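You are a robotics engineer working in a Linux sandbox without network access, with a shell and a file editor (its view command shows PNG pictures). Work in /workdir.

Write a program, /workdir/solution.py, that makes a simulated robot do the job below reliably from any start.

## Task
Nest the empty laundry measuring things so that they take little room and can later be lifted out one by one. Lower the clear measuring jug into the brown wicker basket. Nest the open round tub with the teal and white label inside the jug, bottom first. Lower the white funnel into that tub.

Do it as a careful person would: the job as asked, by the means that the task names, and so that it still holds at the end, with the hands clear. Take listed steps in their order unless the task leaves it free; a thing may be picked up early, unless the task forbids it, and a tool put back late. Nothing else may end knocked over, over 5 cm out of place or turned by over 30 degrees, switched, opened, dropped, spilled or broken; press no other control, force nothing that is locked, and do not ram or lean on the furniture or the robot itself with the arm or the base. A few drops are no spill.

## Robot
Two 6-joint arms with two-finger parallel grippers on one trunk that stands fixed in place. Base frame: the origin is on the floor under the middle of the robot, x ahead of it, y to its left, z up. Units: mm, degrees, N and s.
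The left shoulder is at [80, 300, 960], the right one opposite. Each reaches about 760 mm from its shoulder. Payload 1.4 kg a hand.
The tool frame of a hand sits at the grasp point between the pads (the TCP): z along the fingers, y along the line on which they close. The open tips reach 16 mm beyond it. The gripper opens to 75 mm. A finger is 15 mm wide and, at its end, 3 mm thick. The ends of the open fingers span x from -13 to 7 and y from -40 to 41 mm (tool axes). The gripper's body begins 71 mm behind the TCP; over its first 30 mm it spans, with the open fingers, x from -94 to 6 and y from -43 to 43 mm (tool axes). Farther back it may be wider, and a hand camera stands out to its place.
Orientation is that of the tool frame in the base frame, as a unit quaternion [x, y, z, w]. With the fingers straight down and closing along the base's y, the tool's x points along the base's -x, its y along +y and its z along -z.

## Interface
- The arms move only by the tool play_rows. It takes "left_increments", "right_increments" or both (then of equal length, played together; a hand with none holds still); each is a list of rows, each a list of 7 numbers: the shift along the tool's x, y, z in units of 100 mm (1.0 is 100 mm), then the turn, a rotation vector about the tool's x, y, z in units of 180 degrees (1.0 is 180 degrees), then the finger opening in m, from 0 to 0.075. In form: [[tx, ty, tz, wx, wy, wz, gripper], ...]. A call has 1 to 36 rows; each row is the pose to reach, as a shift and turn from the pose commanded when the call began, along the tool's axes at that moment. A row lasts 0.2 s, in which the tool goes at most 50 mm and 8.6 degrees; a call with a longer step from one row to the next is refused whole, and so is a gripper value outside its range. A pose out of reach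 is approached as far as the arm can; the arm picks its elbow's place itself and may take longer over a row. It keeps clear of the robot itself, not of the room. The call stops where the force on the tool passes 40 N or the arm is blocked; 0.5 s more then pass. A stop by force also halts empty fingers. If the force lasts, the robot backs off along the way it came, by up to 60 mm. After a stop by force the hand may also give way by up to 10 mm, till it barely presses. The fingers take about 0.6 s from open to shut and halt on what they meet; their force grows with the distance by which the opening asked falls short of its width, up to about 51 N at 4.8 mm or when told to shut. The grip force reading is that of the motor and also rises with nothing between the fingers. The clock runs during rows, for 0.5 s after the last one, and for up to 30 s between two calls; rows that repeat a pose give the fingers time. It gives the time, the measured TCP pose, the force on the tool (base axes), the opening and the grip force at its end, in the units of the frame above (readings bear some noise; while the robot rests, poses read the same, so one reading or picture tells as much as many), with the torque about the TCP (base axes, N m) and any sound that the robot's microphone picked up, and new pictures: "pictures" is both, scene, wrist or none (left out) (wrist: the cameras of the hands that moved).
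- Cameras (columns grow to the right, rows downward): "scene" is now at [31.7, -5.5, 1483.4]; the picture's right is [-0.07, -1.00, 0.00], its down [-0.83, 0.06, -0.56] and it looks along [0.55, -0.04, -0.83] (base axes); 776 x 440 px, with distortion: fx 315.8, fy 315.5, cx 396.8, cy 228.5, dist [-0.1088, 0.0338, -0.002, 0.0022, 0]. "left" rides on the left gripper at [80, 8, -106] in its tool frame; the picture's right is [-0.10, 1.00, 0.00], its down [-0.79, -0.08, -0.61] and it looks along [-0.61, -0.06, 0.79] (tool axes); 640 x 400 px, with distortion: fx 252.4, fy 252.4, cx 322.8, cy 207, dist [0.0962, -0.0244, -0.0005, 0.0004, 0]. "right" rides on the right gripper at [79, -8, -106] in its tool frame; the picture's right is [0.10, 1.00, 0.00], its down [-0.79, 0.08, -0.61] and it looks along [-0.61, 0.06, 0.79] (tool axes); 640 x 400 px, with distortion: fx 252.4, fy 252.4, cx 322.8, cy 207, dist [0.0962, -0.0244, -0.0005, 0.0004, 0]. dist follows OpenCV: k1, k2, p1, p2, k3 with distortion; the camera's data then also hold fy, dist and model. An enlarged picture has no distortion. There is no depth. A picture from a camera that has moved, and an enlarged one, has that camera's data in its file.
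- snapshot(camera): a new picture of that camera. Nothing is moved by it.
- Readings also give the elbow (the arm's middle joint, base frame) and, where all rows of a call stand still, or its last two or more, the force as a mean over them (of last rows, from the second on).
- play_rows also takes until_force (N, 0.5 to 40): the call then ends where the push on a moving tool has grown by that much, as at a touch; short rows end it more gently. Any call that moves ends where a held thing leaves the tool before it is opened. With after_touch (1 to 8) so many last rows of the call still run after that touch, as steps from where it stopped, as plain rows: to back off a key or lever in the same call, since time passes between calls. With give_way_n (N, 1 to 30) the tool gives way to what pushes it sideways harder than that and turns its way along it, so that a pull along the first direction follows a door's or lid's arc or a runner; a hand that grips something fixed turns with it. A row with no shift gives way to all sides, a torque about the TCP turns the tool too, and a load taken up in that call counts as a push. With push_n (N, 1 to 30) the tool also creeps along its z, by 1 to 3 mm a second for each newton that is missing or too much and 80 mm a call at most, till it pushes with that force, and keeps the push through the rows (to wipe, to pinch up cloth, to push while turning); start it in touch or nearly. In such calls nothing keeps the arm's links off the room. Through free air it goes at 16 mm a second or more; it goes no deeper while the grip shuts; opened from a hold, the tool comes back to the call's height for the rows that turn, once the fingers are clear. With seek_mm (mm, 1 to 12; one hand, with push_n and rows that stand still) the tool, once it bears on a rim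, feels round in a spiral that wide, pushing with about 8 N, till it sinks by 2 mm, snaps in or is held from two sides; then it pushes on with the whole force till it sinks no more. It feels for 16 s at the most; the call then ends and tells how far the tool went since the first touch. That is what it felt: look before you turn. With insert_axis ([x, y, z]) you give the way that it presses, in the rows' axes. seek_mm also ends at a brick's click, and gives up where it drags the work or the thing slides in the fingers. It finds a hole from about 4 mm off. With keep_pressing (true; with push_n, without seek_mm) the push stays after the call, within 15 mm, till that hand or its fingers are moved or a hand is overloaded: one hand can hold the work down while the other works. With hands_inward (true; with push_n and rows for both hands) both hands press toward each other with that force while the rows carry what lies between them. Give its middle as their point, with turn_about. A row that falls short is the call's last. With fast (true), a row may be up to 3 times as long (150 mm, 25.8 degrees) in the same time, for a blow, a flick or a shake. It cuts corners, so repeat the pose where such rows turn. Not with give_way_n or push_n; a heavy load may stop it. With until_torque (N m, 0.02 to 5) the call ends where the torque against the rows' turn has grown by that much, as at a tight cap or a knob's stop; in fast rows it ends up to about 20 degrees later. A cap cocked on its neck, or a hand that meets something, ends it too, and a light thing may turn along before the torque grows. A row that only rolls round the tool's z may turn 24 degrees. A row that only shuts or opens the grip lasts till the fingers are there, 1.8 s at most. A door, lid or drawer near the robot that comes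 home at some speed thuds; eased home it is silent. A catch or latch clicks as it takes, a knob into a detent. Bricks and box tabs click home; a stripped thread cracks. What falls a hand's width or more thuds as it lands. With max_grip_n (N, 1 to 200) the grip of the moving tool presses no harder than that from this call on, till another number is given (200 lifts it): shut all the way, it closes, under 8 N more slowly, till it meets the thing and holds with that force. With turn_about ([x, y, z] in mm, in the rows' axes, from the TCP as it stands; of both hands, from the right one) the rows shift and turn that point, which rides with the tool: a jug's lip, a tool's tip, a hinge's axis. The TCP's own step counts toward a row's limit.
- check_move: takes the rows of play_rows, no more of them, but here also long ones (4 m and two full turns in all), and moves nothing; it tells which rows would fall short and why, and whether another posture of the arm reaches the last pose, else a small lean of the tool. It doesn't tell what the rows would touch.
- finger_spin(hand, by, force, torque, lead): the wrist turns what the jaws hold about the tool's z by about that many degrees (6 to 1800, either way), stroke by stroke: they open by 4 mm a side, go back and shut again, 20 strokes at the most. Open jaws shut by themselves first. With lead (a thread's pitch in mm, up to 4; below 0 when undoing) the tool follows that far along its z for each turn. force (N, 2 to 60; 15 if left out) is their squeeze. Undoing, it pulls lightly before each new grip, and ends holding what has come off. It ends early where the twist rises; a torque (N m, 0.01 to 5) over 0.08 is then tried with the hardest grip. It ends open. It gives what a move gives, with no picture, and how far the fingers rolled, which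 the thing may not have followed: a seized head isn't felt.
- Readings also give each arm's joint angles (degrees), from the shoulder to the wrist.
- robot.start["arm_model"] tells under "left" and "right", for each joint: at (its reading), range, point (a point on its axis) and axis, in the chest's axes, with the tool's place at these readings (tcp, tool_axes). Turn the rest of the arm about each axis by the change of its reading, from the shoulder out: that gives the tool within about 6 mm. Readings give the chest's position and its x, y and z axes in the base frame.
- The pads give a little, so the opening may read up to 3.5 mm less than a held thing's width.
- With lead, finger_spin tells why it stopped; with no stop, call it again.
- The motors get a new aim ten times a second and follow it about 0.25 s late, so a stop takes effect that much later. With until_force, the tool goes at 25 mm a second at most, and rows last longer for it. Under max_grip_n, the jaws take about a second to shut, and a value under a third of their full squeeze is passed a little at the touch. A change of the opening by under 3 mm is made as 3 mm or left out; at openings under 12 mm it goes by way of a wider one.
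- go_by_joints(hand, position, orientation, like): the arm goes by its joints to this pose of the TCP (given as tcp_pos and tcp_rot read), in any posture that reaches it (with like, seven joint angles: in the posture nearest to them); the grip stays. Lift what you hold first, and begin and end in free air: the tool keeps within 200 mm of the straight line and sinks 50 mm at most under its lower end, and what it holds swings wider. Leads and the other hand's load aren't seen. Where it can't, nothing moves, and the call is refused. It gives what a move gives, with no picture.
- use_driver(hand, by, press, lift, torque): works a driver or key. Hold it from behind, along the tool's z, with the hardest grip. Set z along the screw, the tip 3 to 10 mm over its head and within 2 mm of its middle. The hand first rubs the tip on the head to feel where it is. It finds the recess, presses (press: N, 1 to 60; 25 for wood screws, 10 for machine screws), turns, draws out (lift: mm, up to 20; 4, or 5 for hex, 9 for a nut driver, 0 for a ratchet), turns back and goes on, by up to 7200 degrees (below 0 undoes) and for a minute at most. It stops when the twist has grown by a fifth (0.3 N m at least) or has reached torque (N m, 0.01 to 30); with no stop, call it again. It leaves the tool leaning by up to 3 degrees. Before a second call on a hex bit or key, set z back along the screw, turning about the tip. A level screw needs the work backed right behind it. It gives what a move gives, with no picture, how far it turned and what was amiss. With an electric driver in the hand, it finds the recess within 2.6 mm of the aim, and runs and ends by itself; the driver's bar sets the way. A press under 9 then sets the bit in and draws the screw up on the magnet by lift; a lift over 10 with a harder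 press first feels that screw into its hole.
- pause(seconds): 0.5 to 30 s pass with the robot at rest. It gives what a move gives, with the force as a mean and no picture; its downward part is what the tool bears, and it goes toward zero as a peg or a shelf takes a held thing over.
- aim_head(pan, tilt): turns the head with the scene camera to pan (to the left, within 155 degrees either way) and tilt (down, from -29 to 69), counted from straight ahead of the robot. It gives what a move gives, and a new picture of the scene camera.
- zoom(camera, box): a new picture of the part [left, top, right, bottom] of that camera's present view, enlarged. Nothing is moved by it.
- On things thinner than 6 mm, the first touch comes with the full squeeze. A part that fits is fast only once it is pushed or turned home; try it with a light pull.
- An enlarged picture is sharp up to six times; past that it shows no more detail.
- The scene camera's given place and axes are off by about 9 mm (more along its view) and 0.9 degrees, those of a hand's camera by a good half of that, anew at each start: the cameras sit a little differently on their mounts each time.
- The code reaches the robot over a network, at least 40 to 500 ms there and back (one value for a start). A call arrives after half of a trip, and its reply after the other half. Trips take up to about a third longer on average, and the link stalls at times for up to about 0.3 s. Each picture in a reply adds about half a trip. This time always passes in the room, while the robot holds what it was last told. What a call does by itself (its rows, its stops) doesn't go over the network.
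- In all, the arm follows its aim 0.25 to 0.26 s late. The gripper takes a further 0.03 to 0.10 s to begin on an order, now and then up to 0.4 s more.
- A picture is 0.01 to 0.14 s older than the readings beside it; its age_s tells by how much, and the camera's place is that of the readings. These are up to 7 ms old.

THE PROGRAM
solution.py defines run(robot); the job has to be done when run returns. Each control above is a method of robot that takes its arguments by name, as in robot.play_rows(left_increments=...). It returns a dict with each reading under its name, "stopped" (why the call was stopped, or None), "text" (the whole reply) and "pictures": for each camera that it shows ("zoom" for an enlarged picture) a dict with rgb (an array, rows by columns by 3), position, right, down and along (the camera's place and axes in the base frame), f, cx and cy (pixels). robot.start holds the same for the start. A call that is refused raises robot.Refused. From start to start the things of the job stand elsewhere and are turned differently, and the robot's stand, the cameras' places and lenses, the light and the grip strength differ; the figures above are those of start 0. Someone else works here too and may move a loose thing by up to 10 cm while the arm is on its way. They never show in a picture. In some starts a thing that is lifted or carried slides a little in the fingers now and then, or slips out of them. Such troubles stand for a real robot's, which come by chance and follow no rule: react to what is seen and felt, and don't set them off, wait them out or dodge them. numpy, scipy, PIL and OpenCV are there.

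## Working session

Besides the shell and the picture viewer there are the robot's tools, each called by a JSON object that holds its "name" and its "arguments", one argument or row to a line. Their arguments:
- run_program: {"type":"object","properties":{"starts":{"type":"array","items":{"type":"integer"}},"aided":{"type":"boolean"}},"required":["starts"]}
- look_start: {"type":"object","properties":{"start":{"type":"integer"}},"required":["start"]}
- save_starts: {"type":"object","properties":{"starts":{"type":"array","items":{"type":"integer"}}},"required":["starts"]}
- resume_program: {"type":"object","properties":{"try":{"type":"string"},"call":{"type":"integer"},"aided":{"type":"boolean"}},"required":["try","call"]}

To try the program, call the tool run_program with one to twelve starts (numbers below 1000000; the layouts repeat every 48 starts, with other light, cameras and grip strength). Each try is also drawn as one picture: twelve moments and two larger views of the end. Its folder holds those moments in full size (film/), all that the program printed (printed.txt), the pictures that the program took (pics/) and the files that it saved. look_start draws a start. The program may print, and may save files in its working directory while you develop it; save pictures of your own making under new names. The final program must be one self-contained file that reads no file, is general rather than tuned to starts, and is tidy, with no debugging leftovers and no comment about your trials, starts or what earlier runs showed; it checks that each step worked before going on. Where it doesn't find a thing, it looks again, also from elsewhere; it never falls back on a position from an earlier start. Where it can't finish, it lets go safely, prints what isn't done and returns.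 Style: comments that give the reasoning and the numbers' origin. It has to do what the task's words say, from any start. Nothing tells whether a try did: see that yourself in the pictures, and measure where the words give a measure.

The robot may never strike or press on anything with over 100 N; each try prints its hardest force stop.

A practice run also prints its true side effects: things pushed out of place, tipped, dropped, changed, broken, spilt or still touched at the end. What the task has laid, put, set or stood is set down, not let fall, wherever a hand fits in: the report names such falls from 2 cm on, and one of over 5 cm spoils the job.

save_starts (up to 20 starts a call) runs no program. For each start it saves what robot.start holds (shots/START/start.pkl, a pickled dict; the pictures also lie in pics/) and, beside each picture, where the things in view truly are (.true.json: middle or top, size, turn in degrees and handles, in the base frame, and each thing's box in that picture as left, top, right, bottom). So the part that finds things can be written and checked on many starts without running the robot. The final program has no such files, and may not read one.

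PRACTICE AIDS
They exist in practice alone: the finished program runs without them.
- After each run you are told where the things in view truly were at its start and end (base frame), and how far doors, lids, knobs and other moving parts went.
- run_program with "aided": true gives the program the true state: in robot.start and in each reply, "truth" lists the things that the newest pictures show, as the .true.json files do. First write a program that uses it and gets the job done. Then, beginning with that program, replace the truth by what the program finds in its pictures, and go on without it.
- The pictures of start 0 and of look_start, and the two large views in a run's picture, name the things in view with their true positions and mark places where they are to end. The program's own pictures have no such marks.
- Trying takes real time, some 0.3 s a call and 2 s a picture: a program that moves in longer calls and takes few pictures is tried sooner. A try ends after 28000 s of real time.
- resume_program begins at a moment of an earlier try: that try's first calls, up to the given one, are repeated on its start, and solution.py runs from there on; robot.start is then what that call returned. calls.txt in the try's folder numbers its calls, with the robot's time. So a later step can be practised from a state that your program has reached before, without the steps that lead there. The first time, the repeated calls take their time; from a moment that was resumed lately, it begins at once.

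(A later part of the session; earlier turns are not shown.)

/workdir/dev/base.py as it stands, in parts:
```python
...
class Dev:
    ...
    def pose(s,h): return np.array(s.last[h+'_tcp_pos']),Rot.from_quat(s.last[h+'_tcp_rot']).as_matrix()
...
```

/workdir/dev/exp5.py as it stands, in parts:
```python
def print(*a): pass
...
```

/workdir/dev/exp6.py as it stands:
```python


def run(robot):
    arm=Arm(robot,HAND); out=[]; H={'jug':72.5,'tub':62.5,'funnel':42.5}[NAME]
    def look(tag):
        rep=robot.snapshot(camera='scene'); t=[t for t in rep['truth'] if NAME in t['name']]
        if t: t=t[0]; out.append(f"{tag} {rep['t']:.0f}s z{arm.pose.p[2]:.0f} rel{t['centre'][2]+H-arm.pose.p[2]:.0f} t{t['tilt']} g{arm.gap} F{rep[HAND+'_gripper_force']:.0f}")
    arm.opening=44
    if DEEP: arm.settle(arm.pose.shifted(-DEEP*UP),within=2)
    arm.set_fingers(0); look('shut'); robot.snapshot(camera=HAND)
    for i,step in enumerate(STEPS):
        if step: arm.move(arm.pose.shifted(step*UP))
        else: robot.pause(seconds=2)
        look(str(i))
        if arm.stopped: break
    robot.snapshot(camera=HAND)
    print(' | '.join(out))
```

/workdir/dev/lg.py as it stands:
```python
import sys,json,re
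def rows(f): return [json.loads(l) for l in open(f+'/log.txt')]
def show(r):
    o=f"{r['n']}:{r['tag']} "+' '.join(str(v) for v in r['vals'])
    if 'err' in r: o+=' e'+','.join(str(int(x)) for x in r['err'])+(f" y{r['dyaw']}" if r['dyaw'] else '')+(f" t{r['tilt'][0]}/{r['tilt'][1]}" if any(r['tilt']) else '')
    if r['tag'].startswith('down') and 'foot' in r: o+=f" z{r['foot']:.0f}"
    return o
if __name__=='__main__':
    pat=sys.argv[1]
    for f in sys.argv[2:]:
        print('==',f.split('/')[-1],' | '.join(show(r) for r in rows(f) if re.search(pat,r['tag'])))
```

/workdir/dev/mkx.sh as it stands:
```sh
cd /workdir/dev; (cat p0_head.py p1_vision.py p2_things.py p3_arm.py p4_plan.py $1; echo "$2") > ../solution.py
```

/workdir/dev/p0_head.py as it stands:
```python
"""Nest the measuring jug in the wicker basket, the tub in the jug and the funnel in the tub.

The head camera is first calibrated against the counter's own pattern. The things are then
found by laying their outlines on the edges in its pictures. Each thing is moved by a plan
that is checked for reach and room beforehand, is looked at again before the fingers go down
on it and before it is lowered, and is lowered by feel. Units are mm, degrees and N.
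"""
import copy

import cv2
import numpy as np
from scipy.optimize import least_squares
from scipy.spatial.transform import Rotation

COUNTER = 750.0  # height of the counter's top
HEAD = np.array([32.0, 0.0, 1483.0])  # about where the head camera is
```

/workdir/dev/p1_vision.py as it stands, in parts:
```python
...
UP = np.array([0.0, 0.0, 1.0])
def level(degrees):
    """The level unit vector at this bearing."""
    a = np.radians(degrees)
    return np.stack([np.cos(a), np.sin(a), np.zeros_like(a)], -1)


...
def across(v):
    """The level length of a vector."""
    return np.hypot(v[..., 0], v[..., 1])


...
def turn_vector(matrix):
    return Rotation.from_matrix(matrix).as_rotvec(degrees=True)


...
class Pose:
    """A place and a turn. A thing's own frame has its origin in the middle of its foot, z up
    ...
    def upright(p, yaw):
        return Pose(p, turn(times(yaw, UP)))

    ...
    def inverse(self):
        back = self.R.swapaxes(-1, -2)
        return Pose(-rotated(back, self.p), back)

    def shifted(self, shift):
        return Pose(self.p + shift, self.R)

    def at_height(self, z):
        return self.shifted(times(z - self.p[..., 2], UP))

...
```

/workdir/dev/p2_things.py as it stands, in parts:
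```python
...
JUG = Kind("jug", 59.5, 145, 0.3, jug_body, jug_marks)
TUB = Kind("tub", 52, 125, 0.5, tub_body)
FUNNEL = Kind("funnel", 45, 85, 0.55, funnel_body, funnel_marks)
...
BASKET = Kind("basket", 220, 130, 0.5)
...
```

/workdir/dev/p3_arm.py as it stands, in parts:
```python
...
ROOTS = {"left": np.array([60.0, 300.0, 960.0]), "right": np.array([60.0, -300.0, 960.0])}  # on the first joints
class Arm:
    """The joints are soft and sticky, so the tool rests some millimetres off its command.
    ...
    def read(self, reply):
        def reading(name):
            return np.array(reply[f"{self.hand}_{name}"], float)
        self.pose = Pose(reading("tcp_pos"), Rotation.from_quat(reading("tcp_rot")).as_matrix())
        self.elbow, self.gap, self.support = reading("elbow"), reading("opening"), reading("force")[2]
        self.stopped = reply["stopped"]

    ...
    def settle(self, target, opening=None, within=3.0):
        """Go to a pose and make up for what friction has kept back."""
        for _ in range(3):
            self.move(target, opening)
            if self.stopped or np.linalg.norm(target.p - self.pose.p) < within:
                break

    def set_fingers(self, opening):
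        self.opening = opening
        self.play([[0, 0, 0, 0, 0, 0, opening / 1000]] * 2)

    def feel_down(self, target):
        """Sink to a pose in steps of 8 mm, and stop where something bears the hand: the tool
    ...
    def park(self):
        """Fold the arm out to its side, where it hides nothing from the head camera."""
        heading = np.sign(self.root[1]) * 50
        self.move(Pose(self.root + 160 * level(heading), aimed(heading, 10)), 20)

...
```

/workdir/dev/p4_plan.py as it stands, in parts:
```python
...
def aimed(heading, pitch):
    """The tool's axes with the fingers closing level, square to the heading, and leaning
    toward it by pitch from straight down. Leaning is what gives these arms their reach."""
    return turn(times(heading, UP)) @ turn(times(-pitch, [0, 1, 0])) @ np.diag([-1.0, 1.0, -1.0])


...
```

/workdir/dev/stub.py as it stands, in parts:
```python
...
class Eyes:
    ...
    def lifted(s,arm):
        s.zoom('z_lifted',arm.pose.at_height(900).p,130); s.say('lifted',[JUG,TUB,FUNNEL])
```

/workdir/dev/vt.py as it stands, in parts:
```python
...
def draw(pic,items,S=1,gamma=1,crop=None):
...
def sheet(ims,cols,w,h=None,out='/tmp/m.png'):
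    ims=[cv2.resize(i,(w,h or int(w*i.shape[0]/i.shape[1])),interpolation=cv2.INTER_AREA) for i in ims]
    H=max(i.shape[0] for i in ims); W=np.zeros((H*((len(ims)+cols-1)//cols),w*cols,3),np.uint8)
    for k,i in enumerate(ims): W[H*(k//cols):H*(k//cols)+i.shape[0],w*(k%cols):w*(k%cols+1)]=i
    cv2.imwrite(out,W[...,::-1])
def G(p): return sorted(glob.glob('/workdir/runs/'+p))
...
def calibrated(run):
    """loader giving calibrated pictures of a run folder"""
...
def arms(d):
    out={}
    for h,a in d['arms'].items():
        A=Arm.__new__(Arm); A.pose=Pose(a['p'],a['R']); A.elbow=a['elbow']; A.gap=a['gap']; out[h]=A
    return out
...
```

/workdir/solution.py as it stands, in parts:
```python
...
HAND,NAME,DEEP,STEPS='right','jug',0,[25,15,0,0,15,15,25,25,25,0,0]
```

```bash
cd /workdir/dev; sed -i "s/ {rep\['t'\]:.0f}s//; s/ F{rep\[HAND+'_gripper_force'\]:.0f}/ F{arm.force:.0f}/" exp6.py; python3 - <<'E'
s=open('exp6.py').read()
s=s.replace("def run(robot):","_read=Arm.read\ndef read(s,r): _read(s,r); s.force=r[s.hand+'_gripper_force']\nArm.read=read\ndef run(robot):").replace("robot.pause(seconds=2)","arm.read(robot.pause(seconds=2))")
open('exp6.py','w').write(s)
E
sh mkx.sh exp6.py "HAND,NAME,DEEP,STEPS='right','jug',0,[25,15,0,0,15,15,25,25,25,0,0]"
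```

```text
(no output)
```

{"name": "resume_program", "arguments": {
  "try": "runs/020_start96",
  "call": 27,
  "aided": true
}}

```text
start 96: the program ran to its end; ended at 73 s after 26 calls; force stops 0; side effects: measuring jug is still touched; picture: runs/022_start96/film.png
truly, at the start (base frame, mm): measuring jug middle [464.0, -292.0, 822.0], turned 149.0 degrees; wicker basket middle [467.0, 22.0, 815.0], turned 96.0 degrees; empty stain powder tub middle [513.0, 313.0, 813.0], turned -12.0 degrees; funnel middle [579.0, -550.0, 792.0], turned 86.0 degrees; top left built-in cupboard drawer middle [559.0, 313.0, 556.0], slid to 0.0 (shut 0.0, open 353.0)
truly, at the end (base frame, mm): measuring jug middle [455.0, -293.0, 954.0], turned 147.0 degrees; wicker basket middle [467.0, 22.0, 815.0], turned 96.0 degrees; empty stain powder tub middle [513.0, 313.0, 813.0], turned -12.0 degrees; funnel middle [579.0, -550.0, 792.0], turned 86.0 degrees
truly, parts that move: top left built-in cupboard drawer slides from 0 (shut) to 353 (open) mm: 0 at the start, 0 to 0 on the way, 0 at the end
shut z884 rel12 t2 g3.6 F51 | 0 z891 rel12 t4 g3.6 F51 | 1 z906 rel12 t3 g3.6 F50 | 2 z906 rel12 t3 g3.6 F51 | 3 z907 rel12 t3 g3.6 F51 | 4 z920 rel12 t4 g3.6 F51 | 5 z936 rel11 t3 g3.6 F50 | 6 z961 rel12 t3 g3.6 F51 | 7 z987 rel12 t3 g3.6 F51 | 8 z1014 rel12 t3 g3.6 F51 | 9 z1014 rel12 t3 g3.6 F51 | 10 z1014 rel12 t3 g3.6 F51
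```

```bash
cd /workdir/dev; sh mkx.sh exp6.py "HAND,NAME,DEEP,STEPS='right','jug',0,[148,0]"
```

```text
(no output)
```

{"name": "resume_program", "arguments": {
  "try": "runs/020_start96",
  "call": 27,
  "aided": true
}}

```text
start 96: the program ran to its end; ended at 57 s after 8 calls; force stops 0; side effects: measuring jug is still touched; picture: runs/023_start96/film.png
truly, at the start (base frame, mm): measuring jug middle [464.0, -292.0, 822.0], turned 149.0 degrees; wicker basket middle [467.0, 22.0, 815.0], turned 96.0 degrees; empty stain powder tub middle [513.0, 313.0, 813.0], turned -12.0 degrees; funnel middle [579.0, -550.0, 792.0], turned 86.0 degrees; top left built-in cupboard drawer middle [559.0, 313.0, 556.0], slid to 0.0 (shut 0.0, open 353.0)
truly, at the end (base frame, mm): measuring jug middle [463.0, -296.0, 955.0], turned 146.0 degrees; wicker basket middle [467.0, 22.0, 815.0], turned 96.0 degrees; empty stain powder tub middle [513.0, 313.0, 813.0], turned -12.0 degrees; funnel middle [579.0, -550.0, 792.0], turned 86.0 degrees
truly, parts that move: top left built-in cupboard drawer slides from 0 (shut) to 353 (open) mm: 0 at the start, 0 to 0 on the way, 0 at the end
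shut z884 rel12 t2 g3.6 F51 | 0 z1017 rel11 t2 g3.1 F51 | 1 z1018 rel10 t2 g3.1 F51
```

```bash
cd /workdir/dev; sed -n 14,24p ../runs/020_start124/moves.txt | cut -c1-70; awk '{for(i=1;i<=NF;i++) if($i=="gap") printf "%s ",$(i+1)}' ../runs/020_start124/moves.txt | cut -c1-700; echo; sed -n 14,24p ../runs/020_start123/moves.txt | cut -c1-70;  python3 lg.py 'plan|grip|over|down|AGAIN' ../runs/020_start123 | cut -c1-400; python3 - <<'E'
from vt import *
ims=[]
for r,n in (('020_start124',14),('020_start124',22),('020_start124',27)):
    d,p=calibrated(r)(G(r+f'/{n:03d}_*.pkl')[0]); A=arms(d)['right']
    ims.append(draw(p,[],4,1,(A.pose.p-40*UP,200)))
sheet(ims,3,500)
E
```

```text
46.7 r 2 [ 544.9 -433.1  885.8] Fz 3.0 gap 4.4 None
48.7 r 7 [ 541.6 -433.5 1016.1] Fz -4.0 gap 2.8 None
49.8 r 2 [ 544.3 -433.7 1029.8] Fz -4.6 gap 2.8 None
50.8 r 2 [ 544.1 -433.3 1039.4] Fz -0.2 gap 2.8 None
53.5 r 11 [ 560.6 -142.9 1046.7] Fz -5.4 gap 2.1 None
54.5 r 2 [ 563.6 -141.  1036. ] Fz -7.4 gap 2.1 None
56.4 r 5 [ 563.1  -49.9 1038.7] Fz -6.8 gap 2.1 None
57.6 r 2 [ 562.2  -51.4 1019. ] Fz 1.3 gap 2.1 None
58.5 r 2 [ 564.6  -49.6 1009.6] Fz 1.9 gap 2.1 None
59.5 r 2 [ 562.3  -50.8 1001. ] Fz 2.3 gap 2.1 None
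60.5 r 2 [563.2 -50.2 995.8] Fz 1.6 gap 2.1 None
75.0 20.5 75.0 20.2 44.2 44.2 44.2 44.2 44.2 44.2 44.2 44.2 44.2 4.4 2.8 2.8 2.8 2.1 2.1 2.1 2.1 2.1 2.1 2.1 2.1 2.1 2.1 2.1 2.1 2.1 2.1 2.1 2.1 2.1 2.1 2.1 2.1 2.1 2.1 2.1 2.1 2.1 1.8 2.1 2.1 1.8 2.3 2.3 2.3 2.1 2.1 2.1 2.1 2.1 2.1 2.1 2.1 2.1 2.1 2.1 2.1 2.1 2.1 2.1 2.1 2.1 2.1 2.1 2.1 2.1 2.1 1.8 1.8 1.8 1.8 1.8 1.8 1.8 1.8 1.8 1.8 1.8 2.1 1.8 1.8 2.1 2.1 2.1 2.1 2.1 2.1 2.1 2.1 2.1 2.1 2.1 2.1 2.1 2.1 2.1 2.1 2.1 2.1 2.1 1.8 1.8 1.8 1.8 1.8 1.8 2.1 2.1 2.1 2.1 1.8 1.8 1.8 2.1 2.1 2.1 2.1 2.1 2.1 29.9 29.9 20.0 

50.5 r 2 [ 525.8 -185.6  884.6] Fz 2.5 gap 5.0 None
52.6 r 7 [ 526. -188. 1019.] Fz -5.0 gap 2.2 None
53.7 r 2 [ 526.2 -187.5 1029.9] Fz -4.8 gap 2.2 None
54.8 r 2 [ 526.9 -188.5 1037.4] Fz -2.4 gap 2.2 None
56.8 r 7 [ 508.2  -31.8 1063. ] Fz -0.7 gap 2.5 None
58.1 r 3 [ 512.3  -19.2 1062.8] Fz 5.1 gap 2.5 None
59.5 r 3 [ 506.   -21.1 1039.7] Fz 1.3 gap 2.5 stopped in row 3 (right
60.6 r 2 [ 506.2  -21.4 1039.6] Fz 5.4 gap 2.5 None
62.7 r 7 [ 525.5 -185.9 1019.2] Fz 0.6 gap 2.2 None
63.8 r 2 [ 523.5 -186.2 1029.7] Fz -2.2 gap 2.2 None
64.8 r 2 [ 527.6 -188.1 1038.4] Fz -3.6 gap 2.2 None
== 020_start123 11:plan right 47.08 11.63 -5.34 -66.44 22.26 | 12:grip -2.0 5.0 | 19:plan right 47.06 11.53 -8.27 -64.8 18.55 | 20:grip 0.4 4.7 | 22:over jug 0.0 e-4,3,1 y3 t1/4 | 23:down jug 5.3 -8.27 -64.8 18.55 e-5,4,0 y3 t1/4 z755 | 29:plan left 28.11 36.09 0.08 | 30:grip -0.0 4.7 | 33:over tub 0.0 e0,-2,1 | 34:down tub 1.04 0.08 e0,-2,1 z778 | 40:plan right 56.68 2.92 -29.17 3.38 29.62 | 41:g
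```

View /tmp/m.png

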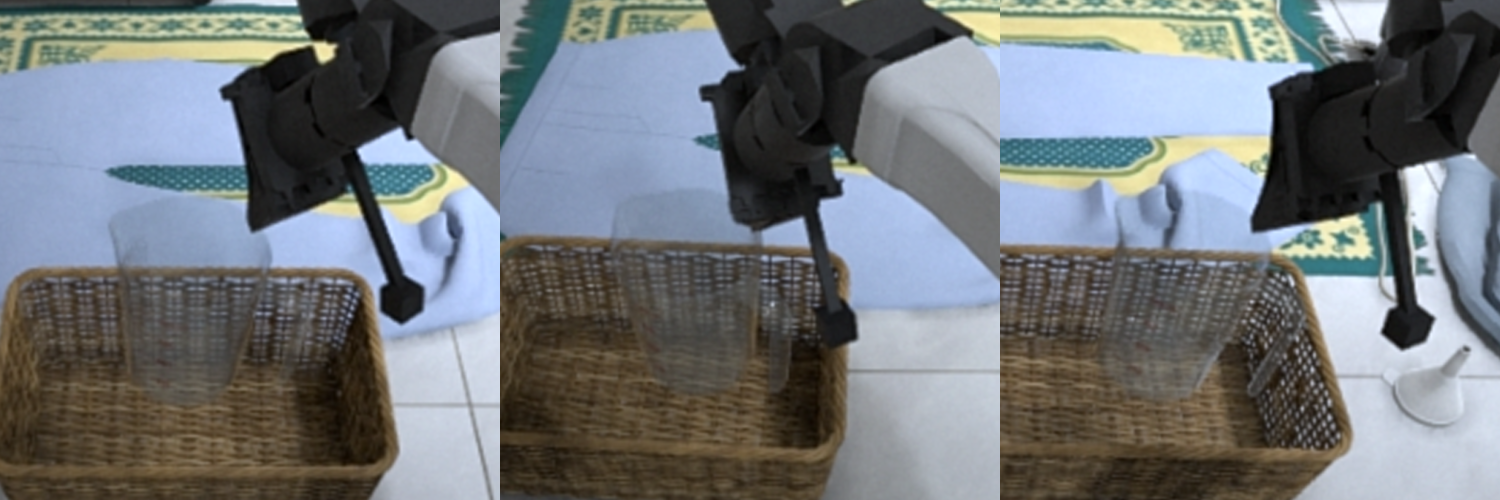

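```bash
cd /workdir/dev; cat > t22.py <<'E'
import glob,re,json,sys
for d in sorted(sum((glob.glob(f'../runs/{p}_*') for p in sys.argv[1:]),[])):
    try: M=[l for l in open(d+'/moves.txt')]; rows=[json.loads(l) for l in open(d+'/log.txt')]
    except: continue
    m=[(float(l.split()[0]),float(re.search(r'gap (\S+)',l).group(1))) for l in M]; o=''
    for i,r in enumerate(rows):
        if r['tag']=='grip':
            k=[j for j,x in enumerate(m) if x[0]<=r['t']+1e-6][-1]; gs=[]
            for t,g in m[k:]:
                if g>gs[0]+3 if gs else False: break
                gs.append(g)
            nxt=[x for x in rows[i+1:] if x['tag'].startswith(('expected','over jug','SETB'))][:1]
            e=f"{nxt[0]['tag'].split()[-1][0]}z{nxt[0]['err'][2]:.0f}" if nxt and 'err' in nxt[0] else 'X'
            o+=f" [{gs[0]}>{gs[min(1,len(gs)-1)]}>{min(gs)} {e}]"
    print(d[8:11],d.split('start')[1],o)
E
python3 t22.py 015 016 019 020
```

```text
015 54  [4.6>4.6>4.6 jz5] [4.2>4.2>3.0 tz2] [14.8>14.8>14.8 fz-3]
015 55  [4.5>4.5>4.2 jz0] [5.2>4.9>4.9 tz3] [15.7>15.7>15.7 fz-2]
015 57  [4.4>4.1>4.1 jz3] [4.8>4.8>3.3 tz8] [15.9>15.9>15.9 fz1]
015 59  [4.5>4.5>3.8 jz3] [4.5>0.0>0.0 X] [4.0>4.0>4.0 tz-1] [15.5>15.5>15.5 fz3]
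015 60  [4.8>4.2>4.2 jz-0] [4.5>3.8>3.5 tz5] [15.7>15.7>15.7 fz-0]
015 61  [4.6>4.6>4.6 jz-2] [5.0>5.0>5.0 tz1] [14.4>14.4>14.4 fz3]
015 62  [4.6>4.6>4.6 jz1] [3.5>3.5>3.5 tz1]
015 64  [3.5>3.5>3.5 jz4] [3.8>3.8>3.5 tz2] [15.0>15.0>15.0 fz3]
015 65  [4.7>4.7>4.6 jz-0] [5.1>5.0>5.0 tz3] [16.2>16.2>16.1 fz-1]
015 67  [4.6>4.6>4.6 jz-0] [5.1>5.1>4.8 tz2] [15.2>15.2>15.2 fz1]
016 54  [4.6>4.6>4.6 jz4] [3.8>0.0>0.0 X] [4.6>0.0>0.0 X] [4.6>4.6>4.6 tz1] [15.6>15.6>15.6 fz-2]
016 55  [4.2>4.2>4.2 jz0] [5.2>4.9>4.9 tz3] [16.1>16.1>16.1 fz-2]
016 62  [4.6>4.6>4.6 jz3] [4.6>4.6>4.3 tz1] [16.7>16.7>16.7 fz1]
016 64  [3.5>3.5>3.5 jz1] [3.1>3.1>3.1 tz2] [15.0>15.0>15.0 fz4]
016 70  [4.4>4.4>4.4 jz4] [4.7>4.7>4.7 tz2] [14.4>14.4>14.4 fz5]
016 71  [4.4>4.2>3.7 jz11] [3.5>0.0>0.0 X] [4.0>0.0>0.0 X] [4.6>4.6>4.6 tz3] [15.1>15.2>15.1 fz3]
016 72  [4.6>4.6>4.6 jz-0] [4.2>4.2>4.2 tz1] [15.6>15.6>15.2 fz5]
016 74  [5.3>5.1>5.1 jz7] [4.6>4.6>4.6 tz2] [16.0>16.0>16.0 fz2]
019 101  [4.2>4.2>2.9 jz-5] [4.5>4.5>4.5 tz2] [14.4>14.4>14.2 fz1]
019 102  [4.8>4.8>4.8 jz4] [4.4>4.4>4.4 tz1] [14.3>13.9>13.9 fz-3]
019 106 
019 107  [4.9>4.9>4.8 jz2] [4.8>4.8>4.8 tz-1] [15.8>15.8>15.8 fz3]
019 114  [8.0>7.5>7.5 jz5] [6.2>6.2>6.2 tz2] [15.2>15.2>15.0 fz6]
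019 119  [4.5>4.2>4.2 jz0] [3.8>3.8>3.8 tz3] [16.0>16.0>16.0 fz3]
019 77  [3.6>3.6>3.6 jz-0] [3.8>3.8>3.8 tz1] [15.3>15.3>15.3 fz-3]
019 99  [8.1>8.1>8.1 jz4] [4.6>4.6>4.6 tz1] [15.4>15.4>15.4 fz3]
020 100  [4.1>4.1>4.1 jz-1] [5.1>5.1>5.1 tz2] [15.4>15.4>15.4 fz1]
020 104  [3.0>3.0>3.0 jz1] [5.1>5.1>5.1 tz2] [15.7>15.7>15.7 fz2]
020 106  [4.6>0.0>0.0 X] [4.3>4.3>3.8 jz2] [3.2>3.2>2.6 tz10] [16.2>16.2>16.2 fz-4]
020 116  [4.8>4.5>4.5 jz2] [4.6>4.6>2.9 tz6] [16.7>16.7>16.7 fz2]
020 123  [5.0>2.2>1.8 X] [4.7>4.7>4.0 jz1] [4.7>4.3>2.9 tz9] [15.1>15.1>15.1 fz4]
020 124  [4.4>2.8>1.8 jz28]
020 147  [7.1>6.2>6.2 jz7] [4.8>0.0>0.0 X] [4.2>0.0>0.0 X]
020 96  [3.6>0.0>0.0 X] [4.3>3.4>0.0 X]
020 97  [4.6>4.6>4.4 jz2] [4.8>4.8>4.2 tz7] [13.9>13.9>13.9 fz1]
020 98  [4.5>4.2>4.2 jz4] [4.8>4.8>4.5 tz1] [16.2>16.2>16.2 fz-2]
```

```bash
cd /workdir/dev; cat > exp7.py <<'E'


NAME={JUG:'measuring jug',TUB:'empty stain powder tub',FUNNEL:'funnel',BASKET:'wicker basket'}
SPEED=[45]; GRIP=[200]
def move(self, target, opening=None):
    self.opening = self.opening if opening is None else opening
    step = self.pose.inverse() * target
    shift, twist = step.p, turn_vector(step.R)
    count = min(36,int(1.5 * max(np.linalg.norm(shift) / SPEED[0], np.linalg.norm(twist) / 8)) + 2)
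    t = np.arange(1, count + 1) / count
    self.play([[*(part * shift / 100).tolist(), *(part * twist / 180).tolist(), self.opening / 1000] for part in t * t * (3 - 2 * t)])
def play(self,rows):
    r=self.robot.play_rows(**{f"{self.hand}_increments": rows},max_grip_n=GRIP[0]); self.read(r); self.force=r[self.hand+'_gripper_force']
Arm.move=move; Arm.play=play
def run(robot):
    arms=[Arm(robot,h) for h in ROOTS]; T={}
    for arm in arms: arm.move(Pose(arm.pose.p + 90 * UP, aimed(0, 15))); arm.park()
    robot.aim_head(pan=0,tilt=55)
    def look():
        for t in robot.snapshot(camera='scene')['truth']: T[t['name']]=t
    def poses():
        look(); return {k:Pose.upright((np.array(T[n]['centre'])-{JUG:15,FUNNEL:7.5}.get(k,0)*level(T[n]['yaw']))*[1,1,0]+750*UP,T[n]['yaw']) for k,n in NAME.items()}
    for M,arm in ((JugMove,arms[1]),(TubMove,arms[0])):
        out=[]; K=M.kind; base=M.pinch_height
        def rel(): look(); t=T[NAME[K]]; return t['centre'][2]+K.height/2-arm.pose.p[2]
        for deep,grip,speed in CFG:
            SPEED[0]=45; GRIP[0]=grip; M.pinch_height=base-deep
            for _ in range(2):
                P=poses()
                if T[NAME[K]]['tilt']>20 or T[NAME[K]]['centre'][2]<700: break
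                m=M(arm,P); arm.move(m.lifted,m.opening); arm.settle(m.grip.at_height(750+K.height+40))
                if across(poses()[K].p-P[K].p)<5: break
            if T[NAME[K]]['tilt']>20 or T[NAME[K]]['centre'][2]<700: out.append('lost'); break
            arm.feel_down(m.grip); arm.set_fingers(0); r0=rel(); o=f"{deep}/{grip}/{speed}: r{r0:.0f} g{arm.gap} F{arm.force:.0f}"
            SPEED[0]=speed
            for tgt in (m.lifted,m.lifted.shifted([0,150,40]),m.lifted.shifted([0,-50,0]),m.grip.shifted(40*UP),m.lifted):
                arm.move(tgt)
                if not arm.holds: o+=' OUT'; break
                if tgt is m.lifted: o+=f" {r0-rel():.0f}"
            o+=f" g{arm.gap} t{T[NAME[K]]['tilt']}"; out.append(o)
            SPEED[0]=20
            if arm.holds: arm.settle(m.grip.shifted(40*UP)); arm.feel_down(m.grip.shifted(-8*UP))
            arm.set_fingers(30); SPEED[0]=45; arm.move(arm.pose.at_height(980))
        arm.park(); print(K.name,' | '.join(out))
E
sh mkx.sh exp7.py "CFG=[(0,20,45),(0,200,12),(15,200,45),(0,200,45)]"
```

```text
(no output)
```

{"name": "run_program", "arguments": {
  "starts": [96,124,147,123],
  "aided": true
}}

```text
start 96: the program ran to its end; ended at 206 s after 145 calls; force stops 0; side effects: stain powder tub tipped; picture: runs/024_start96/film.png
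truly, at the start (base frame, mm): measuring jug middle [464.0, -292.0, 822.0], turned 149.0 degrees; wicker basket middle [467.0, 22.0, 815.0], turned 96.0 degrees; empty stain powder tub middle [513.0, 313.0, 813.0], turned -12.0 degrees; funnel middle [579.0, -550.0, 792.0], turned 86.0 degrees; top left built-in cupboard drawer middle [559.0, 313.0, 556.0], slid to 0.0 (shut 0.0, open 353.0)
truly, at the end (base frame, mm): measuring jug middle [492.0, -321.0, 822.0], turned 143.0 degrees; wicker basket middle [468.0, 13.0, 815.0], turned 94.0 degrees; empty stain powder tub middle [562.0, 273.0, 799.0], turned 8.0 degrees; funnel middle [579.0, -550.0, 792.0], turned 86.0 degrees
truly, parts that move: top left built-in cupboard drawer slides from 0 (shut) to 353 (open) mm: 0 at the start, 0 to 0 on the way, 0 at the end
jug 0/20/45: r10 g4.3 F21 2 7 g3.2 t3 | 0/200/12: r10 g3.4 F51 0 1 g3.4 t2 | 15/200/45: r26 g4.0 F50 5 19 g2.5 t5 | 0/200/45: r9 g3.1 F51 1 OUT g0.0 t2
tub 0/20/45: r7 g6.1 F38 2 OUT g0.0 t9 | lost

start 124: the program ran to its end; ended at 229 s after 174 calls; force stops 0; side effects: stain powder tub tipped; picture: runs/024_start124/film.png
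truly, at the start (base frame, mm): measuring jug middle [532.0, -380.0, 822.0], turned -141.0 degrees; wicker basket middle [550.0, 0.0, 815.0], turned -90.0 degrees; empty stain powder tub middle [606.0, 273.0, 813.0], turned -127.0 degrees; funnel middle [574.0, -553.0, 792.0], turned 46.0 degrees; top left built-in cupboard drawer middle [609.0, 313.0, 556.0], slid to 0.0 (shut 0.0, open 353.0)
truly, at the end (base frame, mm): measuring jug middle [538.0, -320.0, 822.0], turned 168.0 degrees; wicker basket middle [550.0, -11.0, 815.0], turned -91.0 degrees; empty stain powder tub middle [609.0, 234.0, 799.0], turned -176.0 degrees; funnel middle [574.0, -553.0, 792.0], turned 46.0 degrees
truly, parts that move: top left built-in cupboard drawer slides from 0 (shut) to 353 (open) mm: 0 at the start, 0 to 0 on the way, 0 at the end
jug 0/20/45: r16 g5.3 F24 -1 1 g4.8 t5 | 0/200/12: r14 g4.8 F56 1 2 g4.1 t4 | 15/200/45: r27 g5.3 F57 0 1 g4.6 t3 | 0/200/45: r11 g5.8 F57 2 2 g5.5 t1
tub 0/20/45: r8 g5.3 F23 6 OUT g0.0 t6 | lost

start 147: the program ran to its end; ended at 230 s after 167 calls; force stops 0; side effects: stain powder tub tipped; picture: runs/024_start147/film.png
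truly, at the start (base frame, mm): measuring jug middle [597.0, -131.0, 822.0], turned 92.0 degrees; wicker basket middle [550.0, 200.0, 815.0], turned -90.0 degrees; empty stain powder tub middle [454.0, 466.0, 813.0], turned -92.0 degrees; funnel middle [488.0, -382.0, 792.0], turned 29.0 degrees
truly, at the end (base frame, mm): measuring jug middle [605.0, -129.0, 822.0], turned 79.0 degrees; wicker basket middle [550.0, 200.0, 815.0], turned -90.0 degrees; empty stain powder tub middle [361.0, 392.0, 49.0], turned -33.0 degrees; funnel middle [488.0, -382.0, 792.0], turned 29.0 degrees
truly, parts that move: top left built-in cupboard drawer slides from 0 (shut) to 353 (open) mm: 0 at the start, 0 to 0 on the way, 0 at the end
jug 0/20/45: r7 g9.0 F16 4 5 g7.6 t4 | 0/200/12: r22 g6.3 F54 2 2 g6.2 t6 | 15/200/45: r29 g7.6 F54 -1 -8 g6.3 t11 | 0/200/45: r16 g5.9 F54 0 2 g5.7 t5
tub 0/20/45: r9 g4.5 F22 OUT g0.0 t1 | lost

start 123: the program ran to its end; ended at 376 s after 270 calls; force stops 0; side effects: none; picture: runs/024_start123/film.png
truly, at the start (base frame, mm): measuring jug middle [509.0, -131.0, 822.0], turned 16.0 degrees; wicker basket middle [478.0, 181.0, 815.0], turned -83.0 degrees; empty stain powder tub middle [429.0, 486.0, 813.0], turned -156.0 degrees; funnel middle [495.0, -443.0, 792.0], turned -5.0 degrees; top left built-in cupboard drawer middle [559.0, 463.0, 556.0], slid to 0.0 (shut 0.0, open 353.0)
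truly, at the end (base frame, mm): measuring jug middle [522.0, -160.0, 822.0], turned -15.0 degrees; wicker basket middle [478.0, 181.0, 815.0], turned -83.0 degrees; empty stain powder tub middle [450.0, 507.0, 813.0], turned -151.0 degrees; funnel middle [495.0, -443.0, 792.0], turned -5.0 degrees
truly, parts that move: top left built-in cupboard drawer slides from 0 (shut) to 353 (open) mm: 0 at the start, 0 to 0 on the way, 0 at the end
jug 0/20/45: r13 g5.0 F21 3 2 g4.3 t2 | 0/200/12: r12 g5.0 F52 1 2 g4.7 t2 | 15/200/45: r26 g9.4 F53 4 2 g9.4 t1 | 0/200/45: r11 g4.3 F52 3 OUT g0.0 t3
tub 0/20/45: r9 g8.3 F31 -0 1 g7.9 t2 | 0/200/12: r9 g7.2 F52 0 1 g6.8 t2 | 15/200/45: r18 g11.5 F52 2 3 g7.6 t6 | 0/200/45: r9 g7.9 F52 0 1 g7.9 t2
```

```bash
cd /workdir/dev; python3 - <<'E'
s=open('exp7.py').read()
s=s.replace("for tgt in (m.lifted,m.lifted.shifted([0,150,40]),m.lifted.shifted([0,-50,0]),m.grip.shifted(40*UP),m.lifted):","for tgt in (m.lifted,m.lifted.shifted([0,-np.sign(arm.root[1])*250,30]),m.lifted.shifted(20*UP),m.grip.shifted(40*UP),m.lifted):")
s=s.replace("for M,arm in ((JugMove,arms[1]),(TubMove,arms[0])):","for M,arm in ((TubMove,arms[0]),(JugMove,arms[1])):")
s=s.replace("for deep,grip,speed in CFG:","for deep,grip,speed in CFG[K.name]:")
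s=s.replace('o=f"{deep}/{grip}/{speed}: r{r0:.0f} g{arm.gap} F{arm.force:.0f}"','o=f"{deep}/{speed}: r{r0:.0f} g{arm.gap}"')
open('exp7.py','w').write(s)
E
sh mkx.sh exp7.py "CFG={'tub':[(0,200,10),(0,200,10),(0,200,20),(10,200,45)],'jug':[(12,200,10),(0,200,10),(12,200,20)]}"
```

```text
(no output)
```

{"name": "run_program", "arguments": {
  "starts": [147,96,106,71],
  "aided": true
}}

```text
start 147: the program ran to its end; ended at 233 s after 145 calls; force stops 0; side effects: stain powder tub tipped; picture: runs/025_start147/film.png
truly, at the start (base frame, mm): measuring jug middle [597.0, -131.0, 822.0], turned 92.0 degrees; wicker basket middle [550.0, 200.0, 815.0], turned -90.0 degrees; empty stain powder tub middle [454.0, 466.0, 813.0], turned -92.0 degrees; funnel middle [488.0, -382.0, 792.0], turned 29.0 degrees
truly, at the end (base frame, mm): measuring jug middle [598.0, -132.0, 822.0], turned 75.0 degrees; wicker basket middle [551.0, 198.0, 815.0], turned -90.0 degrees; empty stain powder tub middle [398.0, 601.0, 49.0], turned 12.0 degrees; funnel middle [488.0, -382.0, 792.0], turned 29.0 degrees
truly, parts that move: top left built-in cupboard drawer slides from 0 (shut) to 353 (open) mm: 0 at the start, 0 to 0 on the way, 0 at the end
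tub 0/10: r10 g4.1 4 OUT g0.0 t9 | lost
jug 12/10: r21 g11.2 9 6 g10.4 t5 | 0/10: r14 g6.0 10 12 g4.3 t5 | 12/20: r28 g7.7 2 1 g7.7 t6

start 96: the program ran to its end; ended at 248 s after 138 calls; force stops 0; side effects: stain powder tub tipped; picture: runs/025_start96/film.png
truly, at the start (base frame, mm): measuring jug middle [464.0, -292.0, 822.0], turned 149.0 degrees; wicker basket middle [467.0, 22.0, 815.0], turned 96.0 degrees; empty stain powder tub middle [513.0, 313.0, 813.0], turned -12.0 degrees; funnel middle [579.0, -550.0, 792.0], turned 86.0 degrees; top left built-in cupboard drawer middle [559.0, 313.0, 556.0], slid to 0.0 (shut 0.0, open 353.0)
truly, at the end (base frame, mm): measuring jug middle [496.0, -422.0, 822.0], turned 132.0 degrees; wicker basket middle [467.0, 22.0, 815.0], turned 96.0 degrees; empty stain powder tub middle [369.0, 384.0, 798.0], turned 56.0 degrees; funnel middle [579.0, -550.0, 792.0], turned 86.0 degrees
truly, parts that move: top left built-in cupboard drawer slides from 0 (shut) to 353 (open) mm: 0 at the start, 0 to 0 on the way, 0 at the end
tub 0/10: r6 g5.8 1 2 g5.8 t1 | lost
jug 12/10: r24 g4.1 1 2 g3.6 t4 | 0/10: r9 g3.2 3 2 g3.2 t1 | 12/20: r22 g4.3 2 2 g3.4 t5

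start 106: the program ran to its end; ended at 304 s after 164 calls; force stops 0; side effects: stain powder tub tipped; picture: runs/025_start106/film.png
truly, at the start (base frame, mm): measuring jug middle [508.0, -282.0, 822.0], turned 165.0 degrees; wicker basket middle [500.0, 50.0, 815.0], turned -90.0 degrees; empty stain powder tub middle [476.0, 365.0, 813.0], turned -118.0 degrees; funnel middle [551.0, -526.0, 792.0], turned 143.0 degrees; top left built-in cupboard drawer middle [559.0, 363.0, 556.0], slid to 0.0 (shut 0.0, open 353.0)
truly, at the end (base frame, mm): measuring jug middle [544.0, -312.0, 822.0], turned 140.0 degrees; wicker basket middle [500.0, 50.0, 815.0], turned -90.0 degrees; empty stain powder tub middle [498.0, 330.0, 799.0], turned -160.0 degrees; funnel middle [551.0, -526.0, 792.0], turned 143.0 degrees
truly, parts that move: top left built-in cupboard drawer slides from 0 (shut) to 353 (open) mm: 0 at the start, 0 to 0 on the way, 0 at the end
tub 0/10: r7 g2.9 9 9 g2.6 t6 | 0/10: r7 g2.9 10 OUT g0.0 t9 | lost
jug 12/10: r24 g4.9 3 4 g3.5 t9 | 0/10: r8 g3.2 4 2 g3.2 t1 | 12/20: r25 g4.9 2 1 g4.9 t2

start 71: the program ran to its end; ended at 269 s after 160 calls; force stops 0; side effects: measuring jug was dropped, not set down; measuring jug was let fall 12 cm into its place; picture: runs/025_start71/film.png
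truly, at the start (base frame, mm): measuring jug middle [484.0, -279.0, 822.0], turned 28.0 degrees; wicker basket middle [500.0, 50.0, 815.0], turned -90.0 degrees; empty stain powder tub middle [506.0, 316.0, 813.0], turned 54.0 degrees; funnel middle [576.0, -480.0, 792.0], turned 95.0 degrees; top left built-in cupboard drawer middle [559.0, 363.0, 556.0], slid to 0.0 (shut 0.0, open 353.0)
truly, at the end (base frame, mm): measuring jug middle [598.0, -433.0, 798.0], turned 64.0 degrees; wicker basket middle [500.0, 50.0, 815.0], turned -90.0 degrees; empty stain powder tub middle [480.0, 328.0, 813.0], turned 40.0 degrees; funnel middle [609.0, -561.0, 792.0], turned 59.0 degrees
truly, parts that move: top left built-in cupboard drawer slides from 0 (shut) to 353 (open) mm: 0 at the start, 0 to 0 on the way, 0 at the end
tub 0/10: r5 g4.6 OUT g0.0 t1 | 0/10: r6 g5.0 3 4 g5.2 t1 | 0/20: r8 g5.4 2 5 g5.0 t0 | 10/45: r16 g8.0 OUT g0.0 t2
jug 12/10: r24 g4.8 1 14 g4.2 t2 | 0/10: r11 g4.6 OUT g0.0 t1 | lost
```

```bash
cd /workdir/dev; python3 - <<'E'
s=open('exp7.py').read()
i=s.index("            SPEED[0]=speed\n"); j=s.index("            SPEED[0]=20\n")
s=s[:i]+'''            SPEED[0]=speed
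            for h in (20,40,60,80,100,130,160,160,120,80,40):
                arm.move(m.grip.shifted(h*UP)); o+=f" {r0-rel():.0f}"
                if not arm.holds: o+=f' OUT@{h}'; break
            o+=f" g{arm.gap} t{T[NAME[K]]['tilt']}"; out.append(o)
'''+s[j:]
open('exp8.py','w').write(s)
E
sh mkx.sh exp8.py "CFG={'tub':[(0,200,15),(18,200,15),(0,200,15)],'jug':[(22,200,15),(0,200,15)]}"
```

```text
(no output)
```

{"name": "run_program", "arguments": {
  "starts": [71,106,147],
  "aided": true
}}

```text
start 71: the program ran to its end; ended at 223 s after 189 calls; force stops 0; side effects: stain powder tub tipped; picture: runs/026_start71/film.png
truly, at the start (base frame, mm): measuring jug middle [484.0, -279.0, 822.0], turned 28.0 degrees; wicker basket middle [500.0, 50.0, 815.0], turned -90.0 degrees; empty stain powder tub middle [506.0, 316.0, 813.0], turned 54.0 degrees; funnel middle [576.0, -480.0, 792.0], turned 95.0 degrees; top left built-in cupboard drawer middle [559.0, 363.0, 556.0], slid to 0.0 (shut 0.0, open 353.0)
truly, at the end (base frame, mm): measuring jug middle [497.0, -277.0, 822.0], turned 23.0 degrees; wicker basket middle [500.0, 50.0, 815.0], turned -90.0 degrees; empty stain powder tub middle [529.0, 474.0, 799.0], turned -5.0 degrees; funnel middle [576.0, -480.0, 792.0], turned 95.0 degrees
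truly, parts that move: top left built-in cupboard drawer slides from 0 (shut) to 353 (open) mm: 0 at the start, 0 to 0 on the way, 0 at the end
tub 0/15: r8 g5.2 1 1 4 5 5 4 4 4 4 5 4 g4.6 t1 | 18/15: r22 g10.0 2 3 4 134 OUT@80 g0.0 t87 | lost
jug 22/15: r33 g5.4 0 -0 2 2 2 2 2 2 2 1 2 g5.0 t3 | 0/15: r8 g4.3 1 6 6 7 7 7 7 7 7 8 7 g3.4 t2

start 106: the program ran to its end; ended at 314 s after 267 calls; force stops 0; side effects: none; picture: runs/026_start106/film.png
truly, at the start (base frame, mm): measuring jug middle [508.0, -282.0, 822.0], turned 165.0 degrees; wicker basket middle [500.0, 50.0, 815.0], turned -90.0 degrees; empty stain powder tub middle [476.0, 365.0, 813.0], turned -118.0 degrees; funnel middle [551.0, -526.0, 792.0], turned 143.0 degrees; top left built-in cupboard drawer middle [559.0, 363.0, 556.0], slid to 0.0 (shut 0.0, open 353.0)
truly, at the end (base frame, mm): measuring jug middle [517.0, -220.0, 822.0], turned 165.0 degrees; wicker basket middle [500.0, 50.0, 815.0], turned -90.0 degrees; empty stain powder tub middle [485.0, 397.0, 813.0], turned -129.0 degrees; funnel middle [551.0, -526.0, 792.0], turned 143.0 degrees
truly, parts that move: top left built-in cupboard drawer slides from 0 (shut) to 353 (open) mm: 0 at the start, 0 to 0 on the way, 0 at the end
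tub 0/15: r7 g2.6 3 7 8 6 6 7 7 7 7 7 7 g2.3 t5 | 18/15: r23 g8.4 1 4 5 5 4 5 5 5 5 4 4 g7.8 t4 | 0/15: r8 g4.1 2 5 5 5 4 4 4 5 5 5 5 g4.1 t3
jug 22/15: r33 g6.1 2 2 -0 1 1 2 1 0 0 1 1 g6.1 t2 | 0/15: r9 g3.5 1 12 13 13 13 12 12 12 12 15 15 g2.0 t2

start 147: the program ran to its end; ended at 89 s after 72 calls; force stops 0; side effects: stain powder tub tipped; picture: runs/026_start147/film.png
truly, at the start (base frame, mm): measuring jug middle [597.0, -131.0, 822.0], turned 92.0 degrees; wicker basket middle [550.0, 200.0, 815.0], turned -90.0 degrees; empty stain powder tub middle [454.0, 466.0, 813.0], turned -92.0 degrees; funnel middle [488.0, -382.0, 792.0], turned 29.0 degrees
truly, at the end (base frame, mm): measuring jug middle [531.0, -72.0, 798.0], turned 41.0 degrees; wicker basket middle [550.0, 209.0, 815.0], turned -89.0 degrees; empty stain powder tub middle [251.0, 545.0, 49.0], turned -158.0 degrees; funnel middle [488.0, -382.0, 792.0], turned 29.0 degrees
truly, parts that move: top left built-in cupboard drawer slides from 0 (shut) to 353 (open) mm: 0 at the start, 0 to 0 on the way, 0 at the end
tub 0/15: r9 g4.1 3 5 338 OUT@60 g0.0 t143 | lost
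jug 22/15: r22 g11.6 1 4 15 13 10 11 11 11 130 OUT@120 g0.0 t50 | lost
```

```bash
cd /workdir/dev; grep -n "" ../runs/026_start147/calls.txt | sed -n 14,34p | cut -d: -f2 | tr '\n' ';'; cat > exp6.py <<'E'


GRIP=[200]
def play(self,rows):
    r=self.robot.play_rows(**{f"{self.hand}_increments": rows},max_grip_n=GRIP[0]); self.read(r); self.force=r[self.hand+'_gripper_force']; self.text=r['text']
Arm.play=play
def run(robot):
    arm=Arm(robot,HAND); out=[]; H={'jug':72.5,'tub':62.5,'funnel':42.5}[NAME]; GRIP[0]=FORCE; first=[]
    def look():
        rep=robot.snapshot(camera='scene'); t=[t for t in rep['truth'] if NAME in t['name']]
        if t:
            t=t[0]; c=np.array(t['centre'])-arm.pose.p
            if not first: first.extend([c,arm.pose.p[2]]); out.append(f"rel{c[2]+H:.0f}")
            d=(c-first[0]).round().astype(int)
            out.append(f"h{arm.pose.p[2]-first[1]:.0f} {d[0]},{d[1]},{d[2]} t{t['tilt']} g{arm.gap} F{arm.force:.0f}")
    arm.opening=44
    if DEEP: arm.settle(arm.pose.shifted(-DEEP*UP),within=2)
    arm.set_fingers(0); look(); robot.snapshot(camera=HAND); base=arm.pose
    for h in STEPS:
        arm.move(base.shifted(h*UP)); look()
        if not arm.holds: break
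    robot.pause(seconds=2); look()
    print(' | '.join(out)); print([l for l in arm.text.split('\n') if 'sound' in l or 'thud' in l])
E
sh mkx.sh exp6.py "HAND,NAME,DEEP,FORCE,STEPS='left','tub',0,200,[16,20,25,30,35,40,45,50,55,60,66,72,80,90]"
```

```text
14 21.7 s play_rows;15 22.8 s play_rows;16 23.8 s play_rows;17 25.3 s play_rows;18 25.5 s snapshot;19 27.0 s play_rows;20 27.2 s snapshot;21 29.0 s play_rows;22 29.2 s snapshot;23 31.4 s play_rows;24 31.5 s snapshot;25 32.9 s play_rows;26 34.0 s play_rows;27 34.1 s snapshot;28 37.5 s play_rows;29 37.7 s snapshot;30 43.1 s play_rows;31 44.6 s play_rows;32 45.6 s play_rows;33 45.8 s snapshot;34 47.0 s play_rows;
```

{"name": "resume_program", "arguments": {
  "try": "runs/026_start147",
  "call": 16,
  "aided": true
}}

```text
start 147: the program ran to its end; ended at 42 s after 25 calls; force stops 0; side effects: stain powder tub tipped; picture: runs/027_start147/film.png
truly, at the start (base frame, mm): measuring jug middle [597.0, -131.0, 822.0], turned 92.0 degrees; wicker basket middle [550.0, 200.0, 815.0], turned -90.0 degrees; empty stain powder tub middle [454.0, 466.0, 813.0], turned -92.0 degrees; funnel middle [488.0, -382.0, 792.0], turned 29.0 degrees
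truly, at the end (base frame, mm): measuring jug middle [597.0, -131.0, 822.0], turned 92.0 degrees; wicker basket middle [550.0, 200.0, 815.0], turned -90.0 degrees; empty stain powder tub middle [-246.0, 515.0, 49.0], turned 15.0 degrees; funnel middle [488.0, -382.0, 792.0], turned 29.0 degrees
truly, parts that move: top left built-in cupboard drawer slides from 0 (shut) to 353 (open) mm: 0 at the start, 0 to 0 on the way, 0 at the end
rel9 | h0 0,0,0 t2 g4.1 F54 | h2 -1,1,-2 t1 g4.1 F54 | h4 -3,0,-3 t3 g4.1 F54 | h12 -3,1,-5 t2 g4.1 F54 | h25 -1,2,-4 t1 g4.1 F54 | h33 -1,3,-4 t1 g4.1 F54 | h42 -1,3,-4 t1 g4.1 F54 | h44 0,3,-4 t1 g4.1 F55 | h50 -1,3,-5 t1 g4.1 F54 | h55 -1,2,-5 t1 g3.9 F54 | h103 -149,175,-366 t164 g0.0 F42 | h103 -708,40,-868 t87 g0.0 F42
[]
```

```bash
cd /workdir/dev; sh mkx.sh exp6.py "HAND,NAME,DEEP,FORCE,STEPS='left','tub',0,6,[20,35,50,55,60,66,72,80,90,110]"
```

```text
(no output)
```

{"name": "resume_program", "arguments": {
  "try": "runs/026_start147",
  "call": 16,
  "aided": true
}}

```text
start 147: the program ran to its end; ended at 36 s after 11 calls; force stops 0; side effects: none; picture: runs/028_start147/film.png
truly, at the start (base frame, mm): measuring jug middle [597.0, -131.0, 822.0], turned 92.0 degrees; wicker basket middle [550.0, 200.0, 815.0], turned -90.0 degrees; empty stain powder tub middle [454.0, 466.0, 813.0], turned -92.0 degrees; funnel middle [488.0, -382.0, 792.0], turned 29.0 degrees
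truly, at the end (base frame, mm): measuring jug middle [597.0, -131.0, 822.0], turned 92.0 degrees; wicker basket middle [550.0, 200.0, 815.0], turned -90.0 degrees; empty stain powder tub middle [428.0, 486.0, 813.0], turned -79.0 degrees; funnel middle [488.0, -382.0, 792.0], turned 29.0 degrees; top left built-in cupboard drawer middle [609.0, 513.0, 556.0], slid to 0.0 (shut 0.0, open 353.0)
truly, parts that move: top left built-in cupboard drawer slides from 0 (shut) to 353 (open) mm: 0 at the start, 0 to 0 on the way, 0 at the end
rel8 | h0 0,0,0 t0 g4.6 F8 | h2 2,1,-2 t0 g4.8 F8 | h15 0,8,-10 t8 g4.9 F9 | h78 -37,12,-78 t0 g0.0 F36 | h78 -37,12,-78 t0 g0.0 F36
[]
```

```bash
cd /workdir/dev; cat > exp6.py <<'E'


def run(robot):
    arm=Arm(robot,HAND); arm.opening=44; base=arm.pose
    for grip in (44,0):
        out=[]; arm.set_fingers(grip); z=arm.pose.p[2]
        for i in range(8):
            arm.move(arm.pose.shifted(12*UP)); out.append(f"{arm.pose.p[2]-z:.0f}/{arm.support:.0f}")
            if arm.stopped: break
        print(grip,' '.join(out),arm.gap)
        if grip: arm.feel_down(base)
E
sh mkx.sh exp6.py "HAND='left'"; grep -A3 " 4.8 None" ../runs/020_start147/moves.txt | cut -c1-60 | head -5; python3 - <<'E'
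import glob,re,json
for d in sorted(glob.glob('../runs/019_*')+glob.glob('../runs/020_*')):
    M=[l for l in open(d+'/moves.txt')]; rows=[json.loads(l) for l in open(d+'/log.txt')]
    m=[(float(l.split()[0]),float(re.search(r'Fz (\S+)',l).group(1)),l) for l in M]; o=''
    for r in rows:
        if r['tag']=='grip':
            k=[j for j,x in enumerate(m) if x[0]<=r['t']+1e-6][-1]; o+=f" {m[k][2].split()[1]}{m[k+1][1]:.0f},{m[k+2][1]:.0f}"+('X' if 'left the' in m[k+1][2]+m[k+2][2] else '')
    print(d[-3:],o,end=' |')
E
```

```text
129.7 l 2 [434.9 511.4 866.6] Fz 2.5 gap 4.8 None
131.9 l 7 [430.7 510.6 999.6] Fz 0.5 gap 0.0 stopped in row 
133.2 l 2 [430.8 510.3 999.6] Fz -0.4 gap 12.0 None
134.3 l 2 [430.8 510.3 999.6] Fz 0.6 gap 12.0 None
101  r1,0 l-8,-5 r-3,-2 |102  r-5,2 l-10,-8 r-2,-2 |106  |107  r-4,-0 l-9,-10 r-2,-3 |114  r-5,-5 l-8,-11 r-2,-4 |119  r-5,-5 l-7,-8 r-3,-3 |t77  r-2,-4 l-10,-12 r-2,-4 |t99  r-2,-3 l-8,-8 r-5,-3 |100  r-4,-5 l-10,-5 r-1,-4 |104  r-7,-4 l-9,-7 r-2,-4 |106  r0,1X r-5,-4 l-8,-9 r-5,-1 |116  r-4,-3 l-8,-9 r-6,-5 |123  r-5,-5 r-4,-6 l-9,-9 r-4,-2 |124  r-4,-5 |147  r-4,-3 l0,-0X l1,-0X |t96  r-0,0X r-5,0X |t97  r-4,-5 l-12,-12 r-2,-3 |t98  r-6,-1 l-10,-4 r-2,-0 |
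```

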